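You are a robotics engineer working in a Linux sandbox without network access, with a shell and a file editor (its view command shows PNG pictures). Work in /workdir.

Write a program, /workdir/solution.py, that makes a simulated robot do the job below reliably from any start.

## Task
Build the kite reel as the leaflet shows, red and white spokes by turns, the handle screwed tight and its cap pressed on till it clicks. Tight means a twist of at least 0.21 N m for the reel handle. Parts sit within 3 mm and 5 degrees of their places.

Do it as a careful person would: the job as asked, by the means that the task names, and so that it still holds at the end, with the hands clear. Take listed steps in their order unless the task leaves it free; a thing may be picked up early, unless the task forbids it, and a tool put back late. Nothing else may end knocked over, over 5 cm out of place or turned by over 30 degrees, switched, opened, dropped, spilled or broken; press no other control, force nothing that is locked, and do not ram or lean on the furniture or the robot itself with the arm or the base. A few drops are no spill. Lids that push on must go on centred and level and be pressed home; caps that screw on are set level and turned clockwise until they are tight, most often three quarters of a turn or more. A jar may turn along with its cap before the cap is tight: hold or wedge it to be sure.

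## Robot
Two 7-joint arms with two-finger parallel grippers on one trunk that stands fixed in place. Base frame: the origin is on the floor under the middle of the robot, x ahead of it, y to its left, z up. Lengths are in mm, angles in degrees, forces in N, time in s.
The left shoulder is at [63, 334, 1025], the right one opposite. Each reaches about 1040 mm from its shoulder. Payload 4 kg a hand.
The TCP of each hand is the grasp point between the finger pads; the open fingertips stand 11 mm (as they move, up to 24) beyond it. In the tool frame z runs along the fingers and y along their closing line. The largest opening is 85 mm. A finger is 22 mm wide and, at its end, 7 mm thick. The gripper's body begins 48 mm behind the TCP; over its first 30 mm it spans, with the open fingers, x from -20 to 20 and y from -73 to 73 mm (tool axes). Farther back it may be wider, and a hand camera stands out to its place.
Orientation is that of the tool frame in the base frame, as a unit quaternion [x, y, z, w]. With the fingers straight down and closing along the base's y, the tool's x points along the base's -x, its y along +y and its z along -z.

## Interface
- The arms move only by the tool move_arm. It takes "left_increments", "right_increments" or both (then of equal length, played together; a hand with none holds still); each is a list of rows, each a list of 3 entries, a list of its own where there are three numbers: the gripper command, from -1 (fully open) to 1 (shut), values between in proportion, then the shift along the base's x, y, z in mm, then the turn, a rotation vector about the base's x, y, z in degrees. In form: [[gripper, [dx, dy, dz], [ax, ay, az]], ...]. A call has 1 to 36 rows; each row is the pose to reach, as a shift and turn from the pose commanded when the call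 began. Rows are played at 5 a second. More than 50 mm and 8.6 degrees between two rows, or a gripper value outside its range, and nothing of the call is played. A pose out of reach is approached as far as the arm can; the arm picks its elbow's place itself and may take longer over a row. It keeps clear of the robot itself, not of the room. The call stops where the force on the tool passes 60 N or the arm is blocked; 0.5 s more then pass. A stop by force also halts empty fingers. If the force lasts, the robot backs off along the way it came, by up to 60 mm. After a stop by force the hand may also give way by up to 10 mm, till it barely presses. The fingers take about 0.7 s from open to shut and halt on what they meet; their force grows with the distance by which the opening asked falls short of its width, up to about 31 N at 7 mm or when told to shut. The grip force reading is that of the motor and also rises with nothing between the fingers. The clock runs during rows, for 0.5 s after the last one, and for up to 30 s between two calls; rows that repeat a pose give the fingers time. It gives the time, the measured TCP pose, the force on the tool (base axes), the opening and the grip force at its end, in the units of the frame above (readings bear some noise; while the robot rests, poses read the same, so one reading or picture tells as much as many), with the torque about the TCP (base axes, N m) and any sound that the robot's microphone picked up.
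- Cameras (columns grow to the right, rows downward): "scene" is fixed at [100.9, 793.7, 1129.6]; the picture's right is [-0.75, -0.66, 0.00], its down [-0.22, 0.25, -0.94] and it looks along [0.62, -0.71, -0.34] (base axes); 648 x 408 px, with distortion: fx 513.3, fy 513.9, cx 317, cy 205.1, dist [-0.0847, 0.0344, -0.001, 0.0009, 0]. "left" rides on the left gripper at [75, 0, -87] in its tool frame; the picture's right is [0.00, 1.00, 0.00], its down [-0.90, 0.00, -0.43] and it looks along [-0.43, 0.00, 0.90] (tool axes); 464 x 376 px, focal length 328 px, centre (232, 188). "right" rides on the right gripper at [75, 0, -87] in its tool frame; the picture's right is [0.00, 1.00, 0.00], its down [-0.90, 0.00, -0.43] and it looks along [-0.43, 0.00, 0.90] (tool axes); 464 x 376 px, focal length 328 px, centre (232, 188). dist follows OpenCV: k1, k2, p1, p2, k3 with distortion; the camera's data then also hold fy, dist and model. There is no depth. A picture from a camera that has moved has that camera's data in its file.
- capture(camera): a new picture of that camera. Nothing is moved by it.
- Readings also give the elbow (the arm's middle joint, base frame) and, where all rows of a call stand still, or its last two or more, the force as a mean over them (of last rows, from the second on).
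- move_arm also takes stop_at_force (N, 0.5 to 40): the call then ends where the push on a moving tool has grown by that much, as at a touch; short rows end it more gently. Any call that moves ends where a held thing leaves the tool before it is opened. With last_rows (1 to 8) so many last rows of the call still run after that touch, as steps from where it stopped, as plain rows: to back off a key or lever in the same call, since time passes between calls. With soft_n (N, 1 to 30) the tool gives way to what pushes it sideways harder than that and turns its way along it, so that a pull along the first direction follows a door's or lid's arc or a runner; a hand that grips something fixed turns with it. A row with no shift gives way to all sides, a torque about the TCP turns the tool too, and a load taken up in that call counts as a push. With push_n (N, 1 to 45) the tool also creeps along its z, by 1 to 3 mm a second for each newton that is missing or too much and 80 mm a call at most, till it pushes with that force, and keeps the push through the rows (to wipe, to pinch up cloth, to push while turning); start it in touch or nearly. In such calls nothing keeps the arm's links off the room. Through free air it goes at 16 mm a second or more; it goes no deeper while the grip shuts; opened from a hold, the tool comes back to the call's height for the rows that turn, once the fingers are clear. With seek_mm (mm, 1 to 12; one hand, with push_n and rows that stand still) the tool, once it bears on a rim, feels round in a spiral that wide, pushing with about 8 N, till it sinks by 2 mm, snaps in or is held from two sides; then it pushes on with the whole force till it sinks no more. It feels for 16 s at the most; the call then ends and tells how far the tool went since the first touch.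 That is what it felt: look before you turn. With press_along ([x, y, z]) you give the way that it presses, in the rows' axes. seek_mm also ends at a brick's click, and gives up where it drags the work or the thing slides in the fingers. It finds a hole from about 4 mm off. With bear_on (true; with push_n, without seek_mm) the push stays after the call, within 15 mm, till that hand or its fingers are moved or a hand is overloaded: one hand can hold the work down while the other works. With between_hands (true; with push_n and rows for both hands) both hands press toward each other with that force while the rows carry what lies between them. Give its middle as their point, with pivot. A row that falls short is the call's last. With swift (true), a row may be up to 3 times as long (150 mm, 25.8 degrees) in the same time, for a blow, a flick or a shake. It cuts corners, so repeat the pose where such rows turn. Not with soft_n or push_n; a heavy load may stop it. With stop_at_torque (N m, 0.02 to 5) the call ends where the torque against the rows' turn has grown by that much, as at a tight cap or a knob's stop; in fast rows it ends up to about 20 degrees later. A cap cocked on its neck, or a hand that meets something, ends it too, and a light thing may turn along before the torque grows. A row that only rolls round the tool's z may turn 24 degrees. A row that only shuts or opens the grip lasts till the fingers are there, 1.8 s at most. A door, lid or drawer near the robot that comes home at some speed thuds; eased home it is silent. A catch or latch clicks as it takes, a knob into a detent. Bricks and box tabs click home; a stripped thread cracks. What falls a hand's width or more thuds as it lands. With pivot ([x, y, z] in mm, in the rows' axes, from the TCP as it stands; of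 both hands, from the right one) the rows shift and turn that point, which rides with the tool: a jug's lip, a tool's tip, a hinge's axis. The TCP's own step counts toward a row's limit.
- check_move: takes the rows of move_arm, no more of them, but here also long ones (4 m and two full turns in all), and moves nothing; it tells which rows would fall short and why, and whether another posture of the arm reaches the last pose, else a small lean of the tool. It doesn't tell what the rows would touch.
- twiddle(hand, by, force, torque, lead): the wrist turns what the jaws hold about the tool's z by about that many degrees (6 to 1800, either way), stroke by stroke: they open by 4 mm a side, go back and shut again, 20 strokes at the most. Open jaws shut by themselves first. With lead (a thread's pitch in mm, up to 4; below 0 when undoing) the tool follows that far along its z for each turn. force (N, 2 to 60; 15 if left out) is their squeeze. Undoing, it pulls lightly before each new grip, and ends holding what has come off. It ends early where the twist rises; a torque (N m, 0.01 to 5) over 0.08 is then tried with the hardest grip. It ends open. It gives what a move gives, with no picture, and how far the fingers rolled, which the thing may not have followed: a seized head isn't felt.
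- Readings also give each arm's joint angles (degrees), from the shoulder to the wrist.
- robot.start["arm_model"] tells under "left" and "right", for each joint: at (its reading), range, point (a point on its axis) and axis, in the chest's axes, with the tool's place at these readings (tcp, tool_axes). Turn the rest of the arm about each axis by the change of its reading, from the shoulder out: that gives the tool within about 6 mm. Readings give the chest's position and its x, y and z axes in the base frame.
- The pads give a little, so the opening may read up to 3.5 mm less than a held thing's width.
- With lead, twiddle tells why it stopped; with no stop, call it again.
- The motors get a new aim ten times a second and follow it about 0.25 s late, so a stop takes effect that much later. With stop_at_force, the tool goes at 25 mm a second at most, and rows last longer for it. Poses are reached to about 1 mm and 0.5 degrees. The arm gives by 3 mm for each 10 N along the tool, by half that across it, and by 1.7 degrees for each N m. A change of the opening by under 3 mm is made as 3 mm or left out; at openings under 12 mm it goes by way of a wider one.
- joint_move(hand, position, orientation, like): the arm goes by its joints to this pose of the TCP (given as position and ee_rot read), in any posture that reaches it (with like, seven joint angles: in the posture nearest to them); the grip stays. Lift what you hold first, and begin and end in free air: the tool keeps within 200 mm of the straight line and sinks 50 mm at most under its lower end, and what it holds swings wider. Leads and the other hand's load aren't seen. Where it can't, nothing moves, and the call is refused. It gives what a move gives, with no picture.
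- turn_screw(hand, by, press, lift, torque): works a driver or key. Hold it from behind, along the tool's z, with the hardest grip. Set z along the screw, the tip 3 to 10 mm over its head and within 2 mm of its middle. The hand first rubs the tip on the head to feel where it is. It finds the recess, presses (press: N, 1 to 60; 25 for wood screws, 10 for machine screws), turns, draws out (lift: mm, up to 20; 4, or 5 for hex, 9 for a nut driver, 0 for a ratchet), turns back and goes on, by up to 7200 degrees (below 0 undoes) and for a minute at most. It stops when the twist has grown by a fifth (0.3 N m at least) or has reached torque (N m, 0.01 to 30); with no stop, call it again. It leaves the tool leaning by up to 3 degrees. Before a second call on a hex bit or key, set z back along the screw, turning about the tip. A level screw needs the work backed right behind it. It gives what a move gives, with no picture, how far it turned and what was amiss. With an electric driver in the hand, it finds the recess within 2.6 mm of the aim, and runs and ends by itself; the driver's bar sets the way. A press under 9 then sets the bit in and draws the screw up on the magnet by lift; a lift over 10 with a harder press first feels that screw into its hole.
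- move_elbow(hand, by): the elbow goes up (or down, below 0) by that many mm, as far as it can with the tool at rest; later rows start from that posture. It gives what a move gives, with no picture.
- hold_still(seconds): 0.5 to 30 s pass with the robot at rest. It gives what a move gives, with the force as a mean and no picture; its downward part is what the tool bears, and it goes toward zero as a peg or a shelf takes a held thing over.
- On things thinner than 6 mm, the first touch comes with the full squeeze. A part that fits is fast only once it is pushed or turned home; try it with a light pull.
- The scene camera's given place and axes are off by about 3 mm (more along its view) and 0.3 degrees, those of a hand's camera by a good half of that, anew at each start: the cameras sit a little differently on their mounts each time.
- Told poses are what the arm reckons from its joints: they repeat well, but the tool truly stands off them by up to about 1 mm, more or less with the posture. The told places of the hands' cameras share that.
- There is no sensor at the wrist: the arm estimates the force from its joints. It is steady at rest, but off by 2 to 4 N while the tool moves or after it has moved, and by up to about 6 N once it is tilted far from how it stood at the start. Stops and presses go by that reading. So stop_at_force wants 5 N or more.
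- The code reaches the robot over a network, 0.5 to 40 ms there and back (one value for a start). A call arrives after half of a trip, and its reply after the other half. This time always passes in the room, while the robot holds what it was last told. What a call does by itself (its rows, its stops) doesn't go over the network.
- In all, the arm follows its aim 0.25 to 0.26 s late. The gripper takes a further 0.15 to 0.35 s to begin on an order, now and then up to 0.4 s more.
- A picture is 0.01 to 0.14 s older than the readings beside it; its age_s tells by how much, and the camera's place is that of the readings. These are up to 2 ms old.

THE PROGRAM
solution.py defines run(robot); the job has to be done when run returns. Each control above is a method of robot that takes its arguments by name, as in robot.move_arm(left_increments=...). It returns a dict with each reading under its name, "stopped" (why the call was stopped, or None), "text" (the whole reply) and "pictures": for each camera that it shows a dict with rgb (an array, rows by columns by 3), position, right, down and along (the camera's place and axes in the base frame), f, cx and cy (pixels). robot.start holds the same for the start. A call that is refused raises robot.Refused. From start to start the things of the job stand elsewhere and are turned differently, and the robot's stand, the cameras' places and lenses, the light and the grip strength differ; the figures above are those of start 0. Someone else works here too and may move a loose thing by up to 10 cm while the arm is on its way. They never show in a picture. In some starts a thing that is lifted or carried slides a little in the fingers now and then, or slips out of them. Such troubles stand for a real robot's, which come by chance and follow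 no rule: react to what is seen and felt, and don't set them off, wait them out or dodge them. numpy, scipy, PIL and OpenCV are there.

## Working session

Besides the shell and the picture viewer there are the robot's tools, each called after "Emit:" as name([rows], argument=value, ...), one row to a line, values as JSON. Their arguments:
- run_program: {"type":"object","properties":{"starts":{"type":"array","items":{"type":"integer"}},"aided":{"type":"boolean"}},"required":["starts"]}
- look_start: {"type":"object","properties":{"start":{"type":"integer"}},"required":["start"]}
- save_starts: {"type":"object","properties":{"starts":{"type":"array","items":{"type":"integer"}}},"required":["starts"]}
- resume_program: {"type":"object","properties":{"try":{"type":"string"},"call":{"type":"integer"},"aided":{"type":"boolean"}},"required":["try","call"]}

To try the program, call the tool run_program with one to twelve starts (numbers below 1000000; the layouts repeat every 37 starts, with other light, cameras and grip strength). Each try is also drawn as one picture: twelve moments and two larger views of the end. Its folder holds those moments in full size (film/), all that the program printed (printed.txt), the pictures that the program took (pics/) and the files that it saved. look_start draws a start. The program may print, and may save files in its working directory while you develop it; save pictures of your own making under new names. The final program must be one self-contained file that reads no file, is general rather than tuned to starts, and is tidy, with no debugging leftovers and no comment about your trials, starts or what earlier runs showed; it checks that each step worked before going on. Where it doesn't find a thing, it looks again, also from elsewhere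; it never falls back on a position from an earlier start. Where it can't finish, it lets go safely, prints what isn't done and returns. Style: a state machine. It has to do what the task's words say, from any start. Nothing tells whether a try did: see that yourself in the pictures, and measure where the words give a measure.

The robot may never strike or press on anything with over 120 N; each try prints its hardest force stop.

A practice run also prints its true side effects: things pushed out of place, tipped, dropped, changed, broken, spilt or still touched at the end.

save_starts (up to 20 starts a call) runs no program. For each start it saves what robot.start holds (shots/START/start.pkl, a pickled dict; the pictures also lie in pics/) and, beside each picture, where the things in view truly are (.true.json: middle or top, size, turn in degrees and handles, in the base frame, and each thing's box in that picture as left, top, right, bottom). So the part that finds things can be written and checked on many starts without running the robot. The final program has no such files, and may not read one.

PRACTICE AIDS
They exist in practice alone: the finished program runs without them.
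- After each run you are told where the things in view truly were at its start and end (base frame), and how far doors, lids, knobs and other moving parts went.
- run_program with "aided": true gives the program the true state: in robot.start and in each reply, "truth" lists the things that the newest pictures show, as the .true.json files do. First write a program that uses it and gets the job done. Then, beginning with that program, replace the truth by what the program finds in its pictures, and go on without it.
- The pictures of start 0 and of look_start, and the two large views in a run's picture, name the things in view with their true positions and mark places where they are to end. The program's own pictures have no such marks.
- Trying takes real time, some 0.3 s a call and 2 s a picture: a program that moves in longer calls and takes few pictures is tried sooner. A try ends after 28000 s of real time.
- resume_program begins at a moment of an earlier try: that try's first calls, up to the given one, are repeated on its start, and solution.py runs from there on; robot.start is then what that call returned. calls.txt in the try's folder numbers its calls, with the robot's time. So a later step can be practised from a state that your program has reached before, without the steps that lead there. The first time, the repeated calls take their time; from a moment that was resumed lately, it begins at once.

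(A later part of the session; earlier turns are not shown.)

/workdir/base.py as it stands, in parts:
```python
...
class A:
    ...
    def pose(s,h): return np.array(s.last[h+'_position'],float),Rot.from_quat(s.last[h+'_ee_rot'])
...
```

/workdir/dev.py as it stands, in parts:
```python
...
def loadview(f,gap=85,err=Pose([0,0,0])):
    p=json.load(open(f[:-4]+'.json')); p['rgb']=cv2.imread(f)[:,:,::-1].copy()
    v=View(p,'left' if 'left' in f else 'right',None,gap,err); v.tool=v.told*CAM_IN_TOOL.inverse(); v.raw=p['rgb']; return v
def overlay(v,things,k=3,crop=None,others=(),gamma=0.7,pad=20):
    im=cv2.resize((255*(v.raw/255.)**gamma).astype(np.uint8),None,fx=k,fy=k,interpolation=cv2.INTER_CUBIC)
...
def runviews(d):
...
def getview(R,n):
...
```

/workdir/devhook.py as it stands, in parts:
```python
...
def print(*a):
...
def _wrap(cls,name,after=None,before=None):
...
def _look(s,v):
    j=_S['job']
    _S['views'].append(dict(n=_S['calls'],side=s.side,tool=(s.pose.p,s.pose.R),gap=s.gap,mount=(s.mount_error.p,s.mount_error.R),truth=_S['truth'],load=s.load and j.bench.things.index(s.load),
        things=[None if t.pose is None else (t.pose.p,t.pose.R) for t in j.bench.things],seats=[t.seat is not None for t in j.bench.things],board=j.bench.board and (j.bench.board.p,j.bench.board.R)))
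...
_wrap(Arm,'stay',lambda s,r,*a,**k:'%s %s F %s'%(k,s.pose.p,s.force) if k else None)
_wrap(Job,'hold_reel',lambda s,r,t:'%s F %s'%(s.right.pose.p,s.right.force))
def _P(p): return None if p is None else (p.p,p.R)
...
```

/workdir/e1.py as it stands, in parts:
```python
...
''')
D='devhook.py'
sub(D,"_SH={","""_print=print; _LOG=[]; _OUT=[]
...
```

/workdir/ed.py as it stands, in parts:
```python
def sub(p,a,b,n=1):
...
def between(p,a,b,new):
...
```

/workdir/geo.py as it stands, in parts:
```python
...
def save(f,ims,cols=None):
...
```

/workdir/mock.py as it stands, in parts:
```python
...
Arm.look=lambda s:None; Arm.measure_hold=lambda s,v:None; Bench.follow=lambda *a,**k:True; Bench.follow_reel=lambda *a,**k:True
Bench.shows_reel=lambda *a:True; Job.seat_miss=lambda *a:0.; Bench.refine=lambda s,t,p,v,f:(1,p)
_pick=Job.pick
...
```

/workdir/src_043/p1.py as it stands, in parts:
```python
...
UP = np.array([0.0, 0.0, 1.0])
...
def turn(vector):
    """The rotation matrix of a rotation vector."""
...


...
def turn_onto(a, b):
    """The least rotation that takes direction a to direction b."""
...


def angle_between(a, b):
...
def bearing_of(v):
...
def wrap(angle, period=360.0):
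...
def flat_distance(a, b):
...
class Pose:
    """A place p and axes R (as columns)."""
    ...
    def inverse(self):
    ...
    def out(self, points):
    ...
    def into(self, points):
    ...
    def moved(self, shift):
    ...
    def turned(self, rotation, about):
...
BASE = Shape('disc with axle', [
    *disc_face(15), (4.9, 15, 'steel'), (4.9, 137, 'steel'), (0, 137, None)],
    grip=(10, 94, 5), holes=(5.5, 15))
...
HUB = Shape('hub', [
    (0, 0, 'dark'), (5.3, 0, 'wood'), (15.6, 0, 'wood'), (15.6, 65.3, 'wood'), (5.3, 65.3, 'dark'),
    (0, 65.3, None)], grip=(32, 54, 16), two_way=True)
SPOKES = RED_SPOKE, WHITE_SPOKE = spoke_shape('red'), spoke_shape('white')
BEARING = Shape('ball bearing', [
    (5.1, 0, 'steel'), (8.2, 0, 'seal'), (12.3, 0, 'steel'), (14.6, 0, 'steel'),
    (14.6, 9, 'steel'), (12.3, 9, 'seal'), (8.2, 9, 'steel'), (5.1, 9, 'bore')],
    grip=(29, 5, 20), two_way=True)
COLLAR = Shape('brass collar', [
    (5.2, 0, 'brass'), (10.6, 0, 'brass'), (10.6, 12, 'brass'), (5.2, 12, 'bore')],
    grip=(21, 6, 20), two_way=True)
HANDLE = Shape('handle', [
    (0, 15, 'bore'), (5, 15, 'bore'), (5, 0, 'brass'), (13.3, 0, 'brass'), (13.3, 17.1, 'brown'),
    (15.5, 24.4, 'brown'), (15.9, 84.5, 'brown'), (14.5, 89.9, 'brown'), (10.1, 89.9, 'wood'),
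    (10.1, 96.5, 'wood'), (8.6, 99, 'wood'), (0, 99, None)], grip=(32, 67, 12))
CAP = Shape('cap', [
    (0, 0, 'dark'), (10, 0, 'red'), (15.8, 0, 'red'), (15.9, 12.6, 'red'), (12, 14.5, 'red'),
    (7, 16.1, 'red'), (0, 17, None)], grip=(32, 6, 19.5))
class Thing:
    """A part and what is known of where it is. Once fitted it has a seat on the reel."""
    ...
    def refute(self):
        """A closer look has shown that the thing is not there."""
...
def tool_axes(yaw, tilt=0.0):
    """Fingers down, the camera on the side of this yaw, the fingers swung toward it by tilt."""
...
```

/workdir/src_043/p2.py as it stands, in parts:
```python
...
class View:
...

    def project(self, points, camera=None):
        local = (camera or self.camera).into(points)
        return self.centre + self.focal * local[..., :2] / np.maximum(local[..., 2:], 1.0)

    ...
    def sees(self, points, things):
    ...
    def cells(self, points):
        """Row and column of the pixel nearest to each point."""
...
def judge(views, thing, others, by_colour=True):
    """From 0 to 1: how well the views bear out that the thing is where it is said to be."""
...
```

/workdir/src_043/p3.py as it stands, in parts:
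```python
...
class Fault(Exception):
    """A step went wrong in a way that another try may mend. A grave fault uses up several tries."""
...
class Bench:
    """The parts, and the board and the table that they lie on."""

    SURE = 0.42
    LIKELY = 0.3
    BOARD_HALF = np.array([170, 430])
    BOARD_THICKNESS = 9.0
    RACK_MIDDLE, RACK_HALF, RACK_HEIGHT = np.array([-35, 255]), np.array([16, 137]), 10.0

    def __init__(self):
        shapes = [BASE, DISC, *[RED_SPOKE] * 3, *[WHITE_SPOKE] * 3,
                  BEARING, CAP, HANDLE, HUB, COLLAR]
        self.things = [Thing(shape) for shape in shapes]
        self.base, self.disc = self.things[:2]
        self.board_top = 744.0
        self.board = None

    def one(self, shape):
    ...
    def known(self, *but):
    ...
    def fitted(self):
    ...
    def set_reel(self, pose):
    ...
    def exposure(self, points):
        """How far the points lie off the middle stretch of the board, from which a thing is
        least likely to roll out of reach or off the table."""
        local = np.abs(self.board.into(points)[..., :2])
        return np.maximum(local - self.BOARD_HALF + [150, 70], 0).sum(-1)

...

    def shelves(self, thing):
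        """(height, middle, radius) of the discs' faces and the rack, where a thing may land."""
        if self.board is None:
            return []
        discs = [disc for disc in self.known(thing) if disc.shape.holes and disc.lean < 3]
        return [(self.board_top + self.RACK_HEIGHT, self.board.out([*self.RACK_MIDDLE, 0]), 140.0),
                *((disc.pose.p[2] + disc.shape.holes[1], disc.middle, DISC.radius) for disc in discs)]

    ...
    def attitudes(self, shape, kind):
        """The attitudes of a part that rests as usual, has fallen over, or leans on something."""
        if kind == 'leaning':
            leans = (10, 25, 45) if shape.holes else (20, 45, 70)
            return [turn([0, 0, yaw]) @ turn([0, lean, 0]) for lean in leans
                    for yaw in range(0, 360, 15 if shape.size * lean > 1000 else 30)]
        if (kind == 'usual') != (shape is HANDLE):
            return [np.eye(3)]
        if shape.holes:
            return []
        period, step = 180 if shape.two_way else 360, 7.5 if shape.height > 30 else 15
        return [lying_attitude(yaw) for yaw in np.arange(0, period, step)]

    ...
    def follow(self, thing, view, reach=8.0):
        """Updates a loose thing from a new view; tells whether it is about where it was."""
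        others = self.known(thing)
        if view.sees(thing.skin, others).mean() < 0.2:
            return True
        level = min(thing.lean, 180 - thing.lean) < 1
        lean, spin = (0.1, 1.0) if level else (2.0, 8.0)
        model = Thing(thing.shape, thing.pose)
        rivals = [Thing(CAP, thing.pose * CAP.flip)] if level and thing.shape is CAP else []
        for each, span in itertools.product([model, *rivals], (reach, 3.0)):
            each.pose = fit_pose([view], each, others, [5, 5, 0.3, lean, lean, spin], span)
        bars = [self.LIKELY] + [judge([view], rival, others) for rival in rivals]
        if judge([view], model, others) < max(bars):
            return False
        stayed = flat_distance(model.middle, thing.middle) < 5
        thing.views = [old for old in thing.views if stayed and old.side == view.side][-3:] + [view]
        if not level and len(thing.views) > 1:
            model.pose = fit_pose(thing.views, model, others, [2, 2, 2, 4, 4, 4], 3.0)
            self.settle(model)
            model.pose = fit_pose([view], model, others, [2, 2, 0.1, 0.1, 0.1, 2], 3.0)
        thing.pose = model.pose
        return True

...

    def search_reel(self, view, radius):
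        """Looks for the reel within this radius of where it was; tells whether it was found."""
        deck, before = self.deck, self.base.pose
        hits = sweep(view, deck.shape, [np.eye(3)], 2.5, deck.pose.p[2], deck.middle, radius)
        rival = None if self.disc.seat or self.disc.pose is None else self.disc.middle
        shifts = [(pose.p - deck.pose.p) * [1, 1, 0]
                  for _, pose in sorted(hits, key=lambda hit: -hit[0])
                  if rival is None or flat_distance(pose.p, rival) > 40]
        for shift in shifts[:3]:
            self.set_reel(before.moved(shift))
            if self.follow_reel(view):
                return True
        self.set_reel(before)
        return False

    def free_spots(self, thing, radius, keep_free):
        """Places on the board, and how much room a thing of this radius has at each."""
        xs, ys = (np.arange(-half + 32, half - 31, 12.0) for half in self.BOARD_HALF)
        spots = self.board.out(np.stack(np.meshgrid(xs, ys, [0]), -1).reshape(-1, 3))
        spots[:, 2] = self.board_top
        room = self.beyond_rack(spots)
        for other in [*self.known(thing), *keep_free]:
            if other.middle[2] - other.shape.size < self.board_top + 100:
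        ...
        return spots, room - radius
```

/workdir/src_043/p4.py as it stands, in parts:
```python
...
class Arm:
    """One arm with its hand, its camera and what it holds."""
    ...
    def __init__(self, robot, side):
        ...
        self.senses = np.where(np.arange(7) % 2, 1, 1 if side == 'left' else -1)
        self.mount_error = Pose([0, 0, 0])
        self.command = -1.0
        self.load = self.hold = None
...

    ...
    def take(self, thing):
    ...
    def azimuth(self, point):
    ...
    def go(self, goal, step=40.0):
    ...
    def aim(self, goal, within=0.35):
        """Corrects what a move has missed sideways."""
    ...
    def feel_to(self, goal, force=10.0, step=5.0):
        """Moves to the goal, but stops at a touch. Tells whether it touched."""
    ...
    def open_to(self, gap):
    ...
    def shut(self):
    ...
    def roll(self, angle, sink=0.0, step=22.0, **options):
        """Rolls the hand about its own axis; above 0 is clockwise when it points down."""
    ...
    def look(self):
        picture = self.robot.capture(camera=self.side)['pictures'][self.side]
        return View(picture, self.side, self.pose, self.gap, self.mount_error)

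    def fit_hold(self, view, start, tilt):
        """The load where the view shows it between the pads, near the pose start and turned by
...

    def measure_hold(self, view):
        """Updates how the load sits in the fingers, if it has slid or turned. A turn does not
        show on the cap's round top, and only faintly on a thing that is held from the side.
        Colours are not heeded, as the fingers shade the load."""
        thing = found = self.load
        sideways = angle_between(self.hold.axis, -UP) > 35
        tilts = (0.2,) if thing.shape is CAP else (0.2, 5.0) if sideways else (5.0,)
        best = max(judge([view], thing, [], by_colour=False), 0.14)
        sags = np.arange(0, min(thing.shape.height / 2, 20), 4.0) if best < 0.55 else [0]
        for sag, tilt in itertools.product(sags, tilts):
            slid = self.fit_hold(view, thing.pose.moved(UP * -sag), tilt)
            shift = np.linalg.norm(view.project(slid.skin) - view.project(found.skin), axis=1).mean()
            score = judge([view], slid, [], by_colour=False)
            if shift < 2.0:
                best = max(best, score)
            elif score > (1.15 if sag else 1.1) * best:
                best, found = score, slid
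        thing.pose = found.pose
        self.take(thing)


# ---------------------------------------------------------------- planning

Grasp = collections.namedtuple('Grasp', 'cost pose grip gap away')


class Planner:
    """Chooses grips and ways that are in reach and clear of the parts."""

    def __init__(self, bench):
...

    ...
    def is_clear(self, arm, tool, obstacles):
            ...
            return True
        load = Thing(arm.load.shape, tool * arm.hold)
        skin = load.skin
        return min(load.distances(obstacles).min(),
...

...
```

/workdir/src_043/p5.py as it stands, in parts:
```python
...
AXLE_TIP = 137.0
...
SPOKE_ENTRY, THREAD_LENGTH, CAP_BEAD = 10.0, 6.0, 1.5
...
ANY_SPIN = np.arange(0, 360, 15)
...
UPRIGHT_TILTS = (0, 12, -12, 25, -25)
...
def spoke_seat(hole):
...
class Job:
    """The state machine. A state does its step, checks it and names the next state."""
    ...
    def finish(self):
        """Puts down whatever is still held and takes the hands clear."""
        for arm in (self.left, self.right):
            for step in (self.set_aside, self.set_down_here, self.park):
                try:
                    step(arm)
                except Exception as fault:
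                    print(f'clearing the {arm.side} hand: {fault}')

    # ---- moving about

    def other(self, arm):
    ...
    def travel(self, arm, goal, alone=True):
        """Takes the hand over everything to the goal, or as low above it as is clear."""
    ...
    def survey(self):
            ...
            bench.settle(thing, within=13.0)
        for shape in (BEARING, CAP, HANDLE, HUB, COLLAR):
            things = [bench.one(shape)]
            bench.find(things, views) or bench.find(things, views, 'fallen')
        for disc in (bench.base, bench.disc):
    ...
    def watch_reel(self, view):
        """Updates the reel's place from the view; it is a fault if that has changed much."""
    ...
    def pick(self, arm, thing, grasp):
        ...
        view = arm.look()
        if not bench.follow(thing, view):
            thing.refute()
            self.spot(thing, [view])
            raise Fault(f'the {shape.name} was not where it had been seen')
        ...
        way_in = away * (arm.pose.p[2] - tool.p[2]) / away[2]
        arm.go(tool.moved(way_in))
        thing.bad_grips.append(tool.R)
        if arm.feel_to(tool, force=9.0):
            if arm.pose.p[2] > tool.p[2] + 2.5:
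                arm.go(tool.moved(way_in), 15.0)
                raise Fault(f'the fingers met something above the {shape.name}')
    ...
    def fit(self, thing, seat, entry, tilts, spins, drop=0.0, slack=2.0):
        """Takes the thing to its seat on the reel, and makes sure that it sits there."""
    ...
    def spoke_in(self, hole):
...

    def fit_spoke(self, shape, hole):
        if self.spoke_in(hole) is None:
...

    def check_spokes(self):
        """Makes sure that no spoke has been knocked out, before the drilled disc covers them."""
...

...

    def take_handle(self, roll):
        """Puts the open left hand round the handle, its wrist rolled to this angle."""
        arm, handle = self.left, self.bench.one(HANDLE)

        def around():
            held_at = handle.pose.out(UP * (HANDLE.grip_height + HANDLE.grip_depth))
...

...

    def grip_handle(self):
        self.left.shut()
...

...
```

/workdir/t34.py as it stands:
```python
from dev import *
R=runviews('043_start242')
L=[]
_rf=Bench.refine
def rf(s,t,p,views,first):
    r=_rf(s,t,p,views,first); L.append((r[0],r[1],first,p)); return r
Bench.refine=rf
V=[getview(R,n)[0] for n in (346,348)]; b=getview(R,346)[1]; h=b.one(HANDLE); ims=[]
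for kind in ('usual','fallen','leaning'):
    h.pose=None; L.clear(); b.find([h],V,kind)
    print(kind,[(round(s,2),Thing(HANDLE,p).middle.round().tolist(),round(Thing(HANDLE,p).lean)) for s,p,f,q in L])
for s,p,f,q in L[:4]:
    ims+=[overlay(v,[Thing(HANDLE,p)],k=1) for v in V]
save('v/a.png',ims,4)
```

```bash
cd /workdir && python3 - <<'E'
from ed import *
# white balance
sub('src/p2.py','''    def project(self, points, camera=None):''','''    def balance(self, gains):
        """Scales red, green and blue; what is at the camera's limit stays there."""
        self.rgb = np.where(self.rgb > 240, self.rgb, np.minimum(self.rgb * np.float32(gains), 240))
        return self

    def project(self, points, camera=None):''')
sub('src/p4.py',"""        self.mount_error = Pose([0, 0, 0])
""","""        self.mount_error, self.gains = Pose([0, 0, 0]), np.ones(3)
""")
sub('src/p4.py',"self.gap, self.mount_error)\n","self.gap, self.mount_error).balance(self.gains)\n")
sub('src/p3.py','''    def shelves(self, thing):''','''    def colour_gains(self, views):
        """Factors for red, green and blue that take out most of the cast that the board shows
        in these views, unless they are too bright to tell."""
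        spots, room = self.free_spots(None, 10.0)
        spots = spots[room > 0]
        colours = np.concatenate([view.rgb[view.cells(spots[view.sees(spots, self.known())])]
                                  for view in views] + [np.full((20, 3), 255.0)])
        if (colours.max(1) > 240).mean() > 0.5:
            return np.ones(3)
        cast = np.median(-np.diff(np.log(colours + 8)), axis=0) - self.BOARD_TINT
        red, yellow = np.clip(0.75 * cast, -0.15, 0.15)
        return np.exp([-red, 0, yellow])

    def shelves(self, thing):''')
sub('src/p3.py',"""    BOARD_THICKNESS = 9.0
""","""    BOARD_THICKNESS = 9.0
    BOARD_TINT = np.array([0.2, 0.49])
""")
sub('src/p3.py',"def free_spots(self, thing, radius, keep_free):","def free_spots(self, thing, radius, keep_free=()):")
sub('src/p5.py',"""        for shape in (BEARING, CAP, HANDLE, HUB, COLLAR):
            things = [bench.one(shape)]
""","""        for arm in (self.left, self.right):
            own = [view for view in views if view.side == arm.side]
            gains = bench.colour_gains(own)
            arm.gains = arm.gains * gains
            for view in own:
                view.balance(gains)
        for shape in (BEARING, CAP, HANDLE, HUB, COLLAR):
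            things = [bench.one(shape)]
""")
# near look
sub('src/p3.py',"bars = [self.LIKELY] +","bars = [self.POSSIBLE] +")
sub('src/p3.py',"""    SURE = 0.42
    LIKELY = 0.3
""","""    SURE, LIKELY, POSSIBLE = 0.42, 0.3, 0.21
""")
sub('src/p5.py',"""        if not bench.follow(thing, view):
            thing.refute()
""","""        thing.bad_grips.append(tool.R)
        if not bench.follow(thing, view):
            thing.refute()
""")
sub('src/p5.py',"""        arm.go(tool.moved(way_in))
        thing.bad_grips.append(tool.R)
""","""        arm.go(tool.moved(way_in))
""")
# clearance
sub('src/p4.py',"""        load = Thing(arm.load.shape, tool * arm.hold)
        skin""","""        sag = self.SAGS.get(arm.load.shape, 0.0)
        load = Thing(arm.load.shape, (tool * arm.hold).moved(UP * -sag))
        skin""")
sub('src/p4.py','''    """Chooses grips and ways that are in reach and clear of the parts."""
''','''    """Chooses grips and ways that are in reach and clear of the parts. Loads that can slide a
    long way in the fingers are carried higher by that."""

    SAGS = {HANDLE: 14.0, HUB: 8.0}
''')
# lane
sub('src/p3.py',"""        local = np.abs(self.board.into(points)[..., :2])
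        return np.maximum(local - self.BOARD_HALF + [150, 70], 0).sum(-1)""","""        local = np.abs(self.board.into(points)[..., :2] - [15, 0])
        return np.maximum(local - self.BOARD_HALF + [150, 70], 0).sum(-1)""")
sub('src/p3.py',"leans = (10, 25, 45) if shape.holes else (20, 45, 70)","leans = (10, 25, 45) if shape.holes else (20, 38, 54, 70)")
# swings
between('src/p4.py','    def measure_hold(self, view):','''

# ---------------------------------------------------------------- planning''','''    def measure_hold(self, view):
        """Updates how the load sits in the fingers, if it has slid or turned. A turn does not
        show on the cap's round top, and only faintly on a thing that is held from the side.
        Colours are not heeded, as the fingers shade the load."""
        thing = found = self.load
        shape, tool = thing.shape, view.tool
        sideways = angle_between(self.hold.axis, -UP) > 35
        tilts = (0.2,) if shape is CAP else (0.2, 5.0) if sideways else (5.0,)
        best = max(judge([view], thing, [], by_colour=False), 0.14)
        sags = np.arange(0, min(shape.height / 2, 20), 4.0) if best < 0.55 else [0]
        starts = list(itertools.product(sags, [0], tilts))
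        if shape.size > 30:
            starts += itertools.product(sags[::2], (12, -12, 24, -24, 36, -36, 48, -48), [5.0])
        for sag, swing, tilt in starts:
            if swing and best > (0.3 if found is thing else 0.5):
                break
            start = thing.pose.moved(UP * -sag).turned(turn(tool.R[:, 1] * swing), tool.out(UP * 6))
            slid = self.fit_hold(view, start, tilt)
            shift = np.linalg.norm(view.project(slid.skin) - view.project(found.skin), axis=1).mean()
            score = judge([view], slid, [], by_colour=False)
            if shift < 2.0:
                best = max(best, score)
            elif score > max((1.15 if sag else 1.1) * best, 0.45 * bool(swing)):
                best, found = score, slid
        thing.pose = found.pose
        self.take(thing)
''')
# turning the reel
sub('src/p3.py','''    def search_reel(self, view, radius):''','''    def count_holes(self, view):
        """Turns the reel's pose by whole holes, if its spokes then lie better on those in the view."""
        start = self.base.pose

        def match(holes):
            self.set_reel(start * Pose([0, 0, 0], turn(UP * 60 * holes)))
            return 0.25 * (holes == 0) + sum(judge([view], thing, self.known(thing))
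                                             for thing in self.fitted() if thing.shape in SPOKES)

        match(max(range(6), key=match))

    def search_reel(self, view, radius):''')
between('src/p5.py','    def fit_spoke(self, shape, hole):','    def check_spokes(self):','''    def reach_round(self, height, width, roll):
        """Puts the open left hand round what stands on the reel's axis at this height, with its
        wrist rolled to this angle."""
        arm, base = self.left, self.bench.base

        def around():
            return Pose(base.pose.out(UP * height), turn_onto(arm.pose.axis, -UP) @ arm.pose.R)

        if np.linalg.norm(arm.pose.p - around().p) > 8:
            arm.open_to(width + 24)
            self.travel(arm, Pose(around().p, tool_axes(arm.azimuth(base.middle))))
            self.watch_reel(arm.look())
            arm.go(Pose([*around().p[:2], arm.pose.p[2]], around().R))
            if arm.feel_to(around()):
                raise Fault('the fingers met the top of the reel')
        arm.roll(roll - arm.joints[6])
        arm.aim(around(), 0.7)

    def present_hole(self, hole):
        """Turns the reel by its axle until the hole lies on the far side, toward the rack. A
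        spoke that slips on its way there has the rack and the reel between it and the table's
        near edge."""
        arm, bench = self.left, self.bench
        wanted = bearing_of(bench.board.R[:, 0]) + 35 - 60 * hole
        angle = wrap(wanted - bearing_of(bench.base.pose.R[:, 0]))
        if abs(angle) < 30 or arm.load is not None:
            return
        self.reach_round(AXLE_TIP - 8, BASE.width, angle / 2)
        arm.shut()
        if abs(arm.gap - BASE.width) > 3.5:
            raise Fault('the fingers did not close on the axle')
        arm.roll(-angle, step=12.0)
        bench.set_reel(bench.base.pose * Pose([0, 0, 0], turn(UP * angle)))
        arm.open_to(BASE.width + 24)
        view = arm.look()
        self.watch_reel(view)
        bench.count_holes(view)

    def fit_spoke(self, shape, hole):
        if self.spoke_in(hole) is None:
            loose = [thing for thing in self.bench.things if thing.shape is shape and thing.seat is None]
            thing = min(loose, key=lambda thing: -1 if thing is self.left.load or thing.pose is None
                        else flat_distance(thing.middle, self.bench.base.middle))
            self.present_hole(hole)
            self.fit(thing, spoke_seat(hole), SPOKE_ENTRY, UPRIGHT_TILTS, ANY_SPIN, slack=5.0)

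''')
between('src/p5.py','    def take_handle(self, roll):','    def grip_handle(self):','''    def take_handle(self, roll):
        height = self.bench.one(HANDLE).seat.p[2] + HANDLE.grip_height + HANDLE.grip_depth
        self.reach_round(height, HANDLE.width, roll)

''')
# dev
sub('devhook.py',"mount=(s.mount_error.p,s.mount_error.R),truth","gains=s.gains,mount=(s.mount_error.p,s.mount_error.R),truth")
sub('devhook.py',"_wrap(Job,'hold_reel'","_wrap(Bench,'colour_gains',lambda s,r,v:np.round(r,2).tolist())\n_wrap(Bench,'count_holes',lambda s,r,v:'%.1f'%bearing_of(s.base.pose.R[:,0]))\n_wrap(Arm,'shut',lambda s,r:'gap %.1f'%s.gap if 3<s.gap<14 else None)\n_wrap(Job,'hold_reel'")
sub('dev.py',"v.raw=p['rgb']\n    b=Bench()","v.raw=p['rgb']; v.balance(r.get('gains',np.ones(3)))\n    b=Bench()")
sub('mock.py',"Bench.shows_reel=lambda *a:True;","Bench.count_holes=lambda *a:None\n_ph=Job.present_hole\ndef ph(s,h): s.robot.width=10; _ph(s,h)\nJob.present_hole=ph\nBench.shows_reel=lambda *a:True;")
E
cat > t35.py <<'E'
from dev import *
import types
def mh(v,b):
    a=Arm.__new__(Arm); a.pose=v.tool; t=b.things[v.rec['load']]; a.take(t); h=a.hold; j0=judge([v],t,[],False); t0=time.time()
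    a.measure_hold(v); return j0,judge([v],t,[],False),angle_between(h.axis,a.hold.axis),a.hold.p-h.p,t,time.time()-t0
if __name__=='__main__':
    R=runviews('043_start242'); ims=[]
    for n in (325,330):
        v,b=getview(R,n)
        if n==330:
            v0,b0=getview(R,325); b.one(HANDLE).pose=v.tool*v0.tool.inverse()*b0.one(HANDLE).pose
        r=mh(v,b); print(n,r[:4],r[5]); ims.append(overlay(v,[r[4]],k=2))
    save('v/a.png',ims,2)
    cnt=0; T=0
    for d in sorted(glob.glob('runs/043_*')+glob.glob('runs/042_*')):
        R=runviews(d[5:])
        for n in sorted(R):
            if R[n][0]['load'] is None: continue
            v,b=getview(R,n); t=b.things[v.rec['load']]
            if t.shape.size<30 or judge([v],t,[],False)>0.3: continue
            r=mh(v,b); cnt+=1; T+=r[5]
            if r[2]>1 or np.linalg.norm(r[3])>2: print(d[5:],n,t.shape.name,'%.2f %.2f %.1f'%r[:3],r[3])
    print(cnt,T/cnt)
E
python3 t35.py; python3 t34.py
```

```text
325 (0.05800885756335763, 0.6070510574957165, np.float64(40.88709679365485), array([47.41,  0.4 , -4.04])) 0.613140344619751
330 (0.0382895941357809, 0.8022814669572097, np.float64(43.075270710751845), array([48.07,  0.13, -2.96])) 0.6994144916534424
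042_start221 146 white spoke 0.13 0.55 26.6 [-43.85  -1.22   0.01]
042_start221 148 white spoke 0.28 0.46 23.0 [-40.04  -0.83  -6.87]
042_start221 154 white spoke 0.19 0.55 38.5 [-71.68  -0.78  -3.39]
042_start221 437 handle 0.26 0.82 0.3 [-0.67  0.67  1.97]
042_start235 60 hub 0.26 0.68 1.0 [ 0.32 -0.79 -0.29]
042_start235 190 white spoke 0.19 0.74 0.7 [-1.46  1.33  1.  ]
043_start212 280 handle 0.29 0.79 4.3 [-3.14  0.32  8.67]
043_start237 290 handle 0.05 0.67 0.5 [-3.41 -0.46 17.12]
043_start240 54 hub 0.24 0.62 1.1 [-1.6  -0.28  0.58]
043_start242 325 handle 0.06 0.61 40.9 [47.41  0.4  -4.04]
043_start242 330 handle 0.11 0.80 39.3 [38.85  0.21  2.96]
17 0.34867773336522717
usual [(0.18, [687.0, 172.0, 858.0], 100), (0.01, [710.0, 222.0, 778.0], 88), (0.0, [668.0, 165.0, 778.0], 90), (0.09, [714.0, 282.0, 759.0], 94), (0.01, [651.0, 21.0, 751.0], 91)]
fallen [(0.07, [709.0, 190.0, 794.0], 1), (0.15, [684.0, 128.0, 886.0], 3), (0.13, [687.0, 192.0, 881.0], 5), (0.11, [689.0, 239.0, 784.0], 1), (0.15, [648.0, 324.0, 793.0], 3)]
leaning [(0.83, [688.0, 176.0, 878.0], 49), (0.08, [698.0, 173.0, 795.0], 21), (0.11, [704.0, 224.0, 791.0], 38), (0.12, [713.0, 214.0, 802.0], 39), (0.06, [699.0, 127.0, 882.0], 19)]
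```

View /workdir/v/a.png

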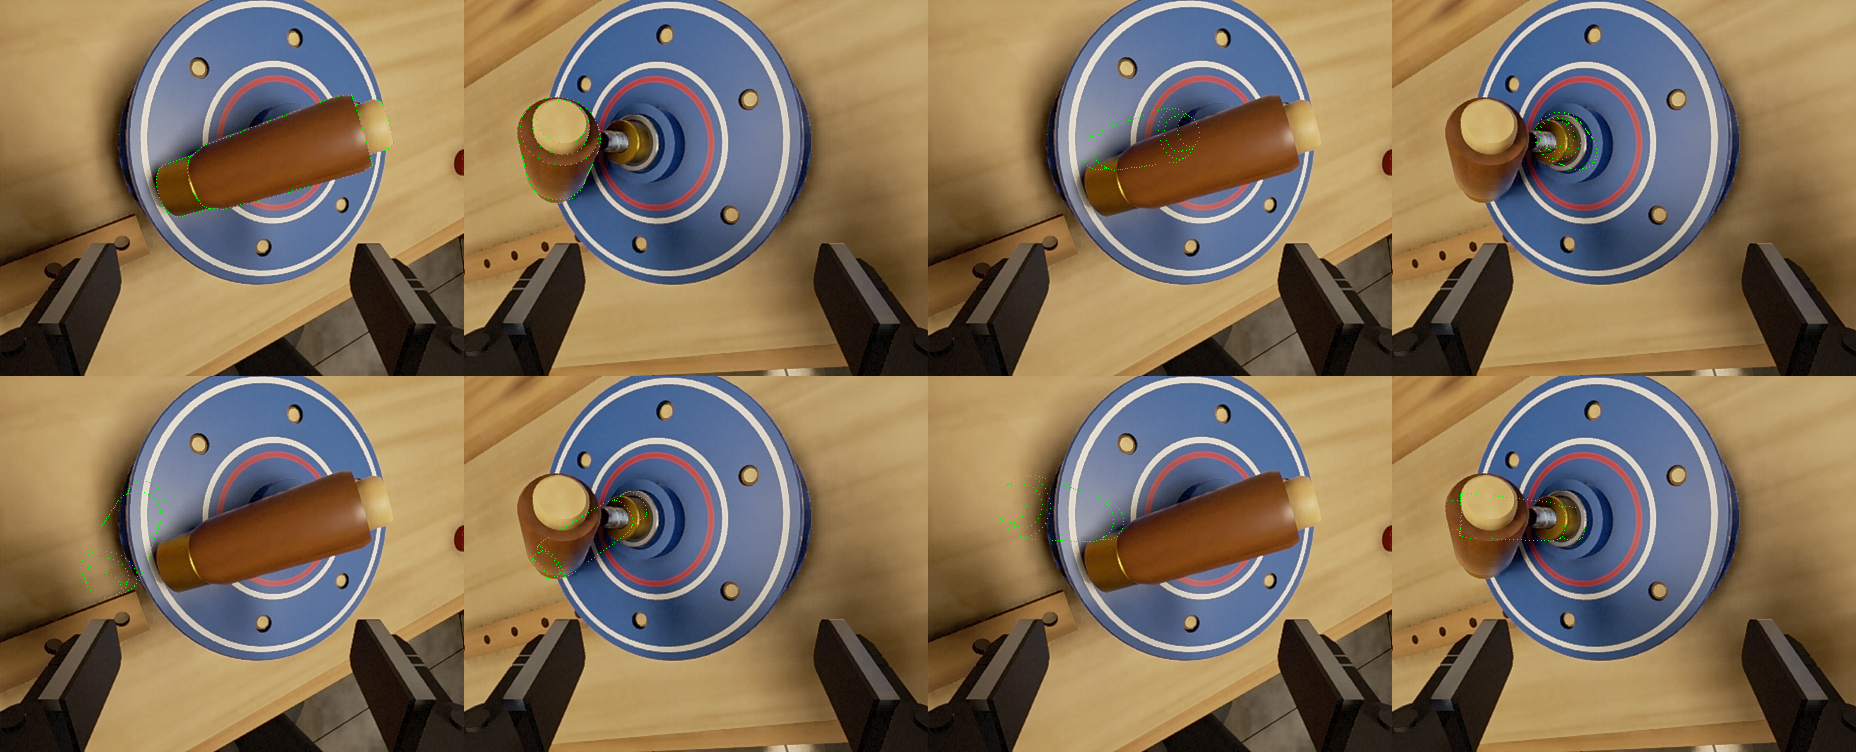

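```bash
cd /workdir && sh build.sh && wc -l src/*.py solution.py && cat build.sh && diff -r src_043 src | head -400
```

```text
   318 src/p1.py
   316 src/p2.py
   331 src/p3.py
   429 src/p4.py
   851 src/p5.py
  2391 solution.py
  4636 total
cd /workdir; if [ "$1" = final ]; then cat src/p[0-9].py > solution.py; else (cat src/p[0-9].py; sed "s/@INJ@/$1/" devhook.py) > solution.py; fi; python3 -c "exec(open('solution.py').read())"
diff -r src_043/p2.py src/p2.py
27a28,32
>     def balance(self, gains):
>         """Scales red, green and blue; what is at the camera's limit stays there."""
>         self.rgb = np.where(self.rgb > 240, self.rgb, np.minimum(self.rgb * np.float32(gains), 240))
>         return self
> 
diff -r src_043/p3.py src/p3.py
29,30c29
<     SURE = 0.42
<     LIKELY = 0.3
---
>     SURE, LIKELY, POSSIBLE = 0.42, 0.3, 0.21
32a32
>     BOARD_TINT = np.array([0.2, 0.49])
76c76
<         local = np.abs(self.board.into(points)[..., :2])
---
>         local = np.abs(self.board.into(points)[..., :2] - [15, 0])
100a101,113
>     def colour_gains(self, views):
>         """Factors for red, green and blue that take out most of the cast that the board shows
>         in these views, unless they are too bright to tell."""
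>         spots, room = self.free_spots(None, 10.0)
>         spots = spots[room > 0]
>         colours = np.concatenate([view.rgb[view.cells(spots[view.sees(spots, self.known())])]
>                                   for view in views] + [np.full((20, 3), 255.0)])
>         if (colours.max(1) > 240).mean() > 0.5:
>             return np.ones(3)
>         cast = np.median(-np.diff(np.log(colours + 8)), axis=0) - self.BOARD_TINT
>         red, yellow = np.clip(0.75 * cast, -0.15, 0.15)
>         return np.exp([-red, 0, yellow])
> 
177c190
<             leans = (10, 25, 45) if shape.holes else (20, 45, 70)
---
>             leans = (10, 25, 45) if shape.holes else (20, 38, 54, 70)
240c253
<         bars = [self.LIKELY] + [judge([view], rival, others) for rival in rivals]
---
>         bars = [self.POSSIBLE] + [judge([view], rival, others) for rival in rivals]
281a295,305
>     def count_holes(self, view):
>         """Turns the reel's pose by whole holes, if its spokes then lie better on those in the view."""
>         start = self.base.pose
> 
>         def match(holes):
>             self.set_reel(start * Pose([0, 0, 0], turn(UP * 60 * holes)))
>             return 0.25 * (holes == 0) + sum(judge([view], thing, self.known(thing))
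>                                              for thing in self.fitted() if thing.shape in SPOKES)
> 
>         match(max(range(6), key=match))
> 
297c321
<     def free_spots(self, thing, radius, keep_free):
---
>     def free_spots(self, thing, radius, keep_free=()):
diff -r src_043/p4.py src/p4.py
17c17
<         self.mount_error = Pose([0, 0, 0])
---
>         self.mount_error, self.gains = Pose([0, 0, 0]), np.ones(3)
185c185
<         return View(picture, self.side, self.pose, self.gap, self.mount_error)
---
>         return View(picture, self.side, self.pose, self.gap, self.mount_error).balance(self.gains)
202a203
>         shape, tool = thing.shape, view.tool
204c205
<         tilts = (0.2,) if thing.shape is CAP else (0.2, 5.0) if sideways else (5.0,)
---
>         tilts = (0.2,) if shape is CAP else (0.2, 5.0) if sideways else (5.0,)
206,208c207,215
<         sags = np.arange(0, min(thing.shape.height / 2, 20), 4.0) if best < 0.55 else [0]
<         for sag, tilt in itertools.product(sags, tilts):
<             slid = self.fit_hold(view, thing.pose.moved(UP * -sag), tilt)
---
>         sags = np.arange(0, min(shape.height / 2, 20), 4.0) if best < 0.55 else [0]
>         starts = list(itertools.product(sags, [0], tilts))
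>         if shape.size > 30:
>             starts += itertools.product(sags[::2], (12, -12, 24, -24, 36, -36, 48, -48), [5.0])
>         for sag, swing, tilt in starts:
>             if swing and best > (0.3 if found is thing else 0.5):
>                 break
>             start = thing.pose.moved(UP * -sag).turned(turn(tool.R[:, 1] * swing), tool.out(UP * 6))
>             slid = self.fit_hold(view, start, tilt)
213c220
<             elif score > (1.15 if sag else 1.1) * best:
---
>             elif score > max((1.15 if sag else 1.1) * best, 0.45 * bool(swing)):
225c232,235
<     """Chooses grips and ways that are in reach and clear of the parts."""
---
>     """Chooses grips and ways that are in reach and clear of the parts. Loads that can slide a
>     long way in the fingers are carried higher by that."""
> 
>     SAGS = {HANDLE: 14.0, HUB: 8.0}
355c365,366
<         load = Thing(arm.load.shape, tool * arm.hold)
---
>         sag = self.SAGS.get(arm.load.shape, 0.0)
>         load = Thing(arm.load.shape, (tool * arm.hold).moved(UP * -sag))
diff -r src_043/p5.py src/p5.py
193a194,199
>         for arm in (self.left, self.right):
>             own = [view for view in views if view.side == arm.side]
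>             gains = bench.colour_gains(own)
>             arm.gains = arm.gains * gains
>             for view in own:
>                 view.balance(gains)
319a326
>         thing.bad_grips.append(tool.R)
329d335
<         thing.bad_grips.append(tool.R)
643a650,687
>     def reach_round(self, height, width, roll):
>         """Puts the open left hand round what stands on the reel's axis at this height, with its
>         wrist rolled to this angle."""
>         arm, base = self.left, self.bench.base
> 
>         def around():
>             return Pose(base.pose.out(UP * height), turn_onto(arm.pose.axis, -UP) @ arm.pose.R)
> 
>         if np.linalg.norm(arm.pose.p - around().p) > 8:
>             arm.open_to(width + 24)
>             self.travel(arm, Pose(around().p, tool_axes(arm.azimuth(base.middle))))
>             self.watch_reel(arm.look())
>             arm.go(Pose([*around().p[:2], arm.pose.p[2]], around().R))
>             if arm.feel_to(around()):
>                 raise Fault('the fingers met the top of the reel')
>         arm.roll(roll - arm.joints[6])
>         arm.aim(around(), 0.7)
> 
>     def present_hole(self, hole):
>         """Turns the reel by its axle until the hole lies on the far side, toward the rack. A
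>         spoke that slips on its way there has the rack and the reel between it and the table's
>         near edge."""
>         arm, bench = self.left, self.bench
>         wanted = bearing_of(bench.board.R[:, 0]) + 35 - 60 * hole
>         angle = wrap(wanted - bearing_of(bench.base.pose.R[:, 0]))
>         if abs(angle) < 30 or arm.load is not None:
>             return
>         self.reach_round(AXLE_TIP - 8, BASE.width, angle / 2)
>         arm.shut()
>         if abs(arm.gap - BASE.width) > 3.5:
>             raise Fault('the fingers did not close on the axle')
>         arm.roll(-angle, step=12.0)
>         bench.set_reel(bench.base.pose * Pose([0, 0, 0], turn(UP * angle)))
>         arm.open_to(BASE.width + 24)
>         view = arm.look()
>         self.watch_reel(view)
>         bench.count_holes(view)
> 
648a693
>             self.present_hole(hole)
684,699c729,730
<         """Puts the open left hand round the handle, its wrist rolled to this angle."""
<         arm, handle = self.left, self.bench.one(HANDLE)
< 
<         def around():
<             held_at = handle.pose.out(UP * (HANDLE.grip_height + HANDLE.grip_depth))
<             return Pose(held_at, turn_onto(arm.pose.axis, -UP) @ arm.pose.R)
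< 
<         if np.linalg.norm(arm.pose.p - around().p) > 8:
<             arm.open_to(HANDLE.width + 24)
<             self.travel(arm, Pose(around().p, tool_axes(arm.azimuth(handle.middle))))
<             self.watch_reel(arm.look())
<             arm.go(Pose([*around().p[:2], arm.pose.p[2]], around().R))
<             if arm.feel_to(around()):
<                 raise Fault('the fingers met the handle')
<         arm.roll(roll - arm.joints[6])
<         arm.aim(around(), 0.7)
---
>         height = self.bench.one(HANDLE).seat.p[2] + HANDLE.grip_height + HANDLE.grip_depth
>         self.reach_round(height, HANDLE.width, roll)
```

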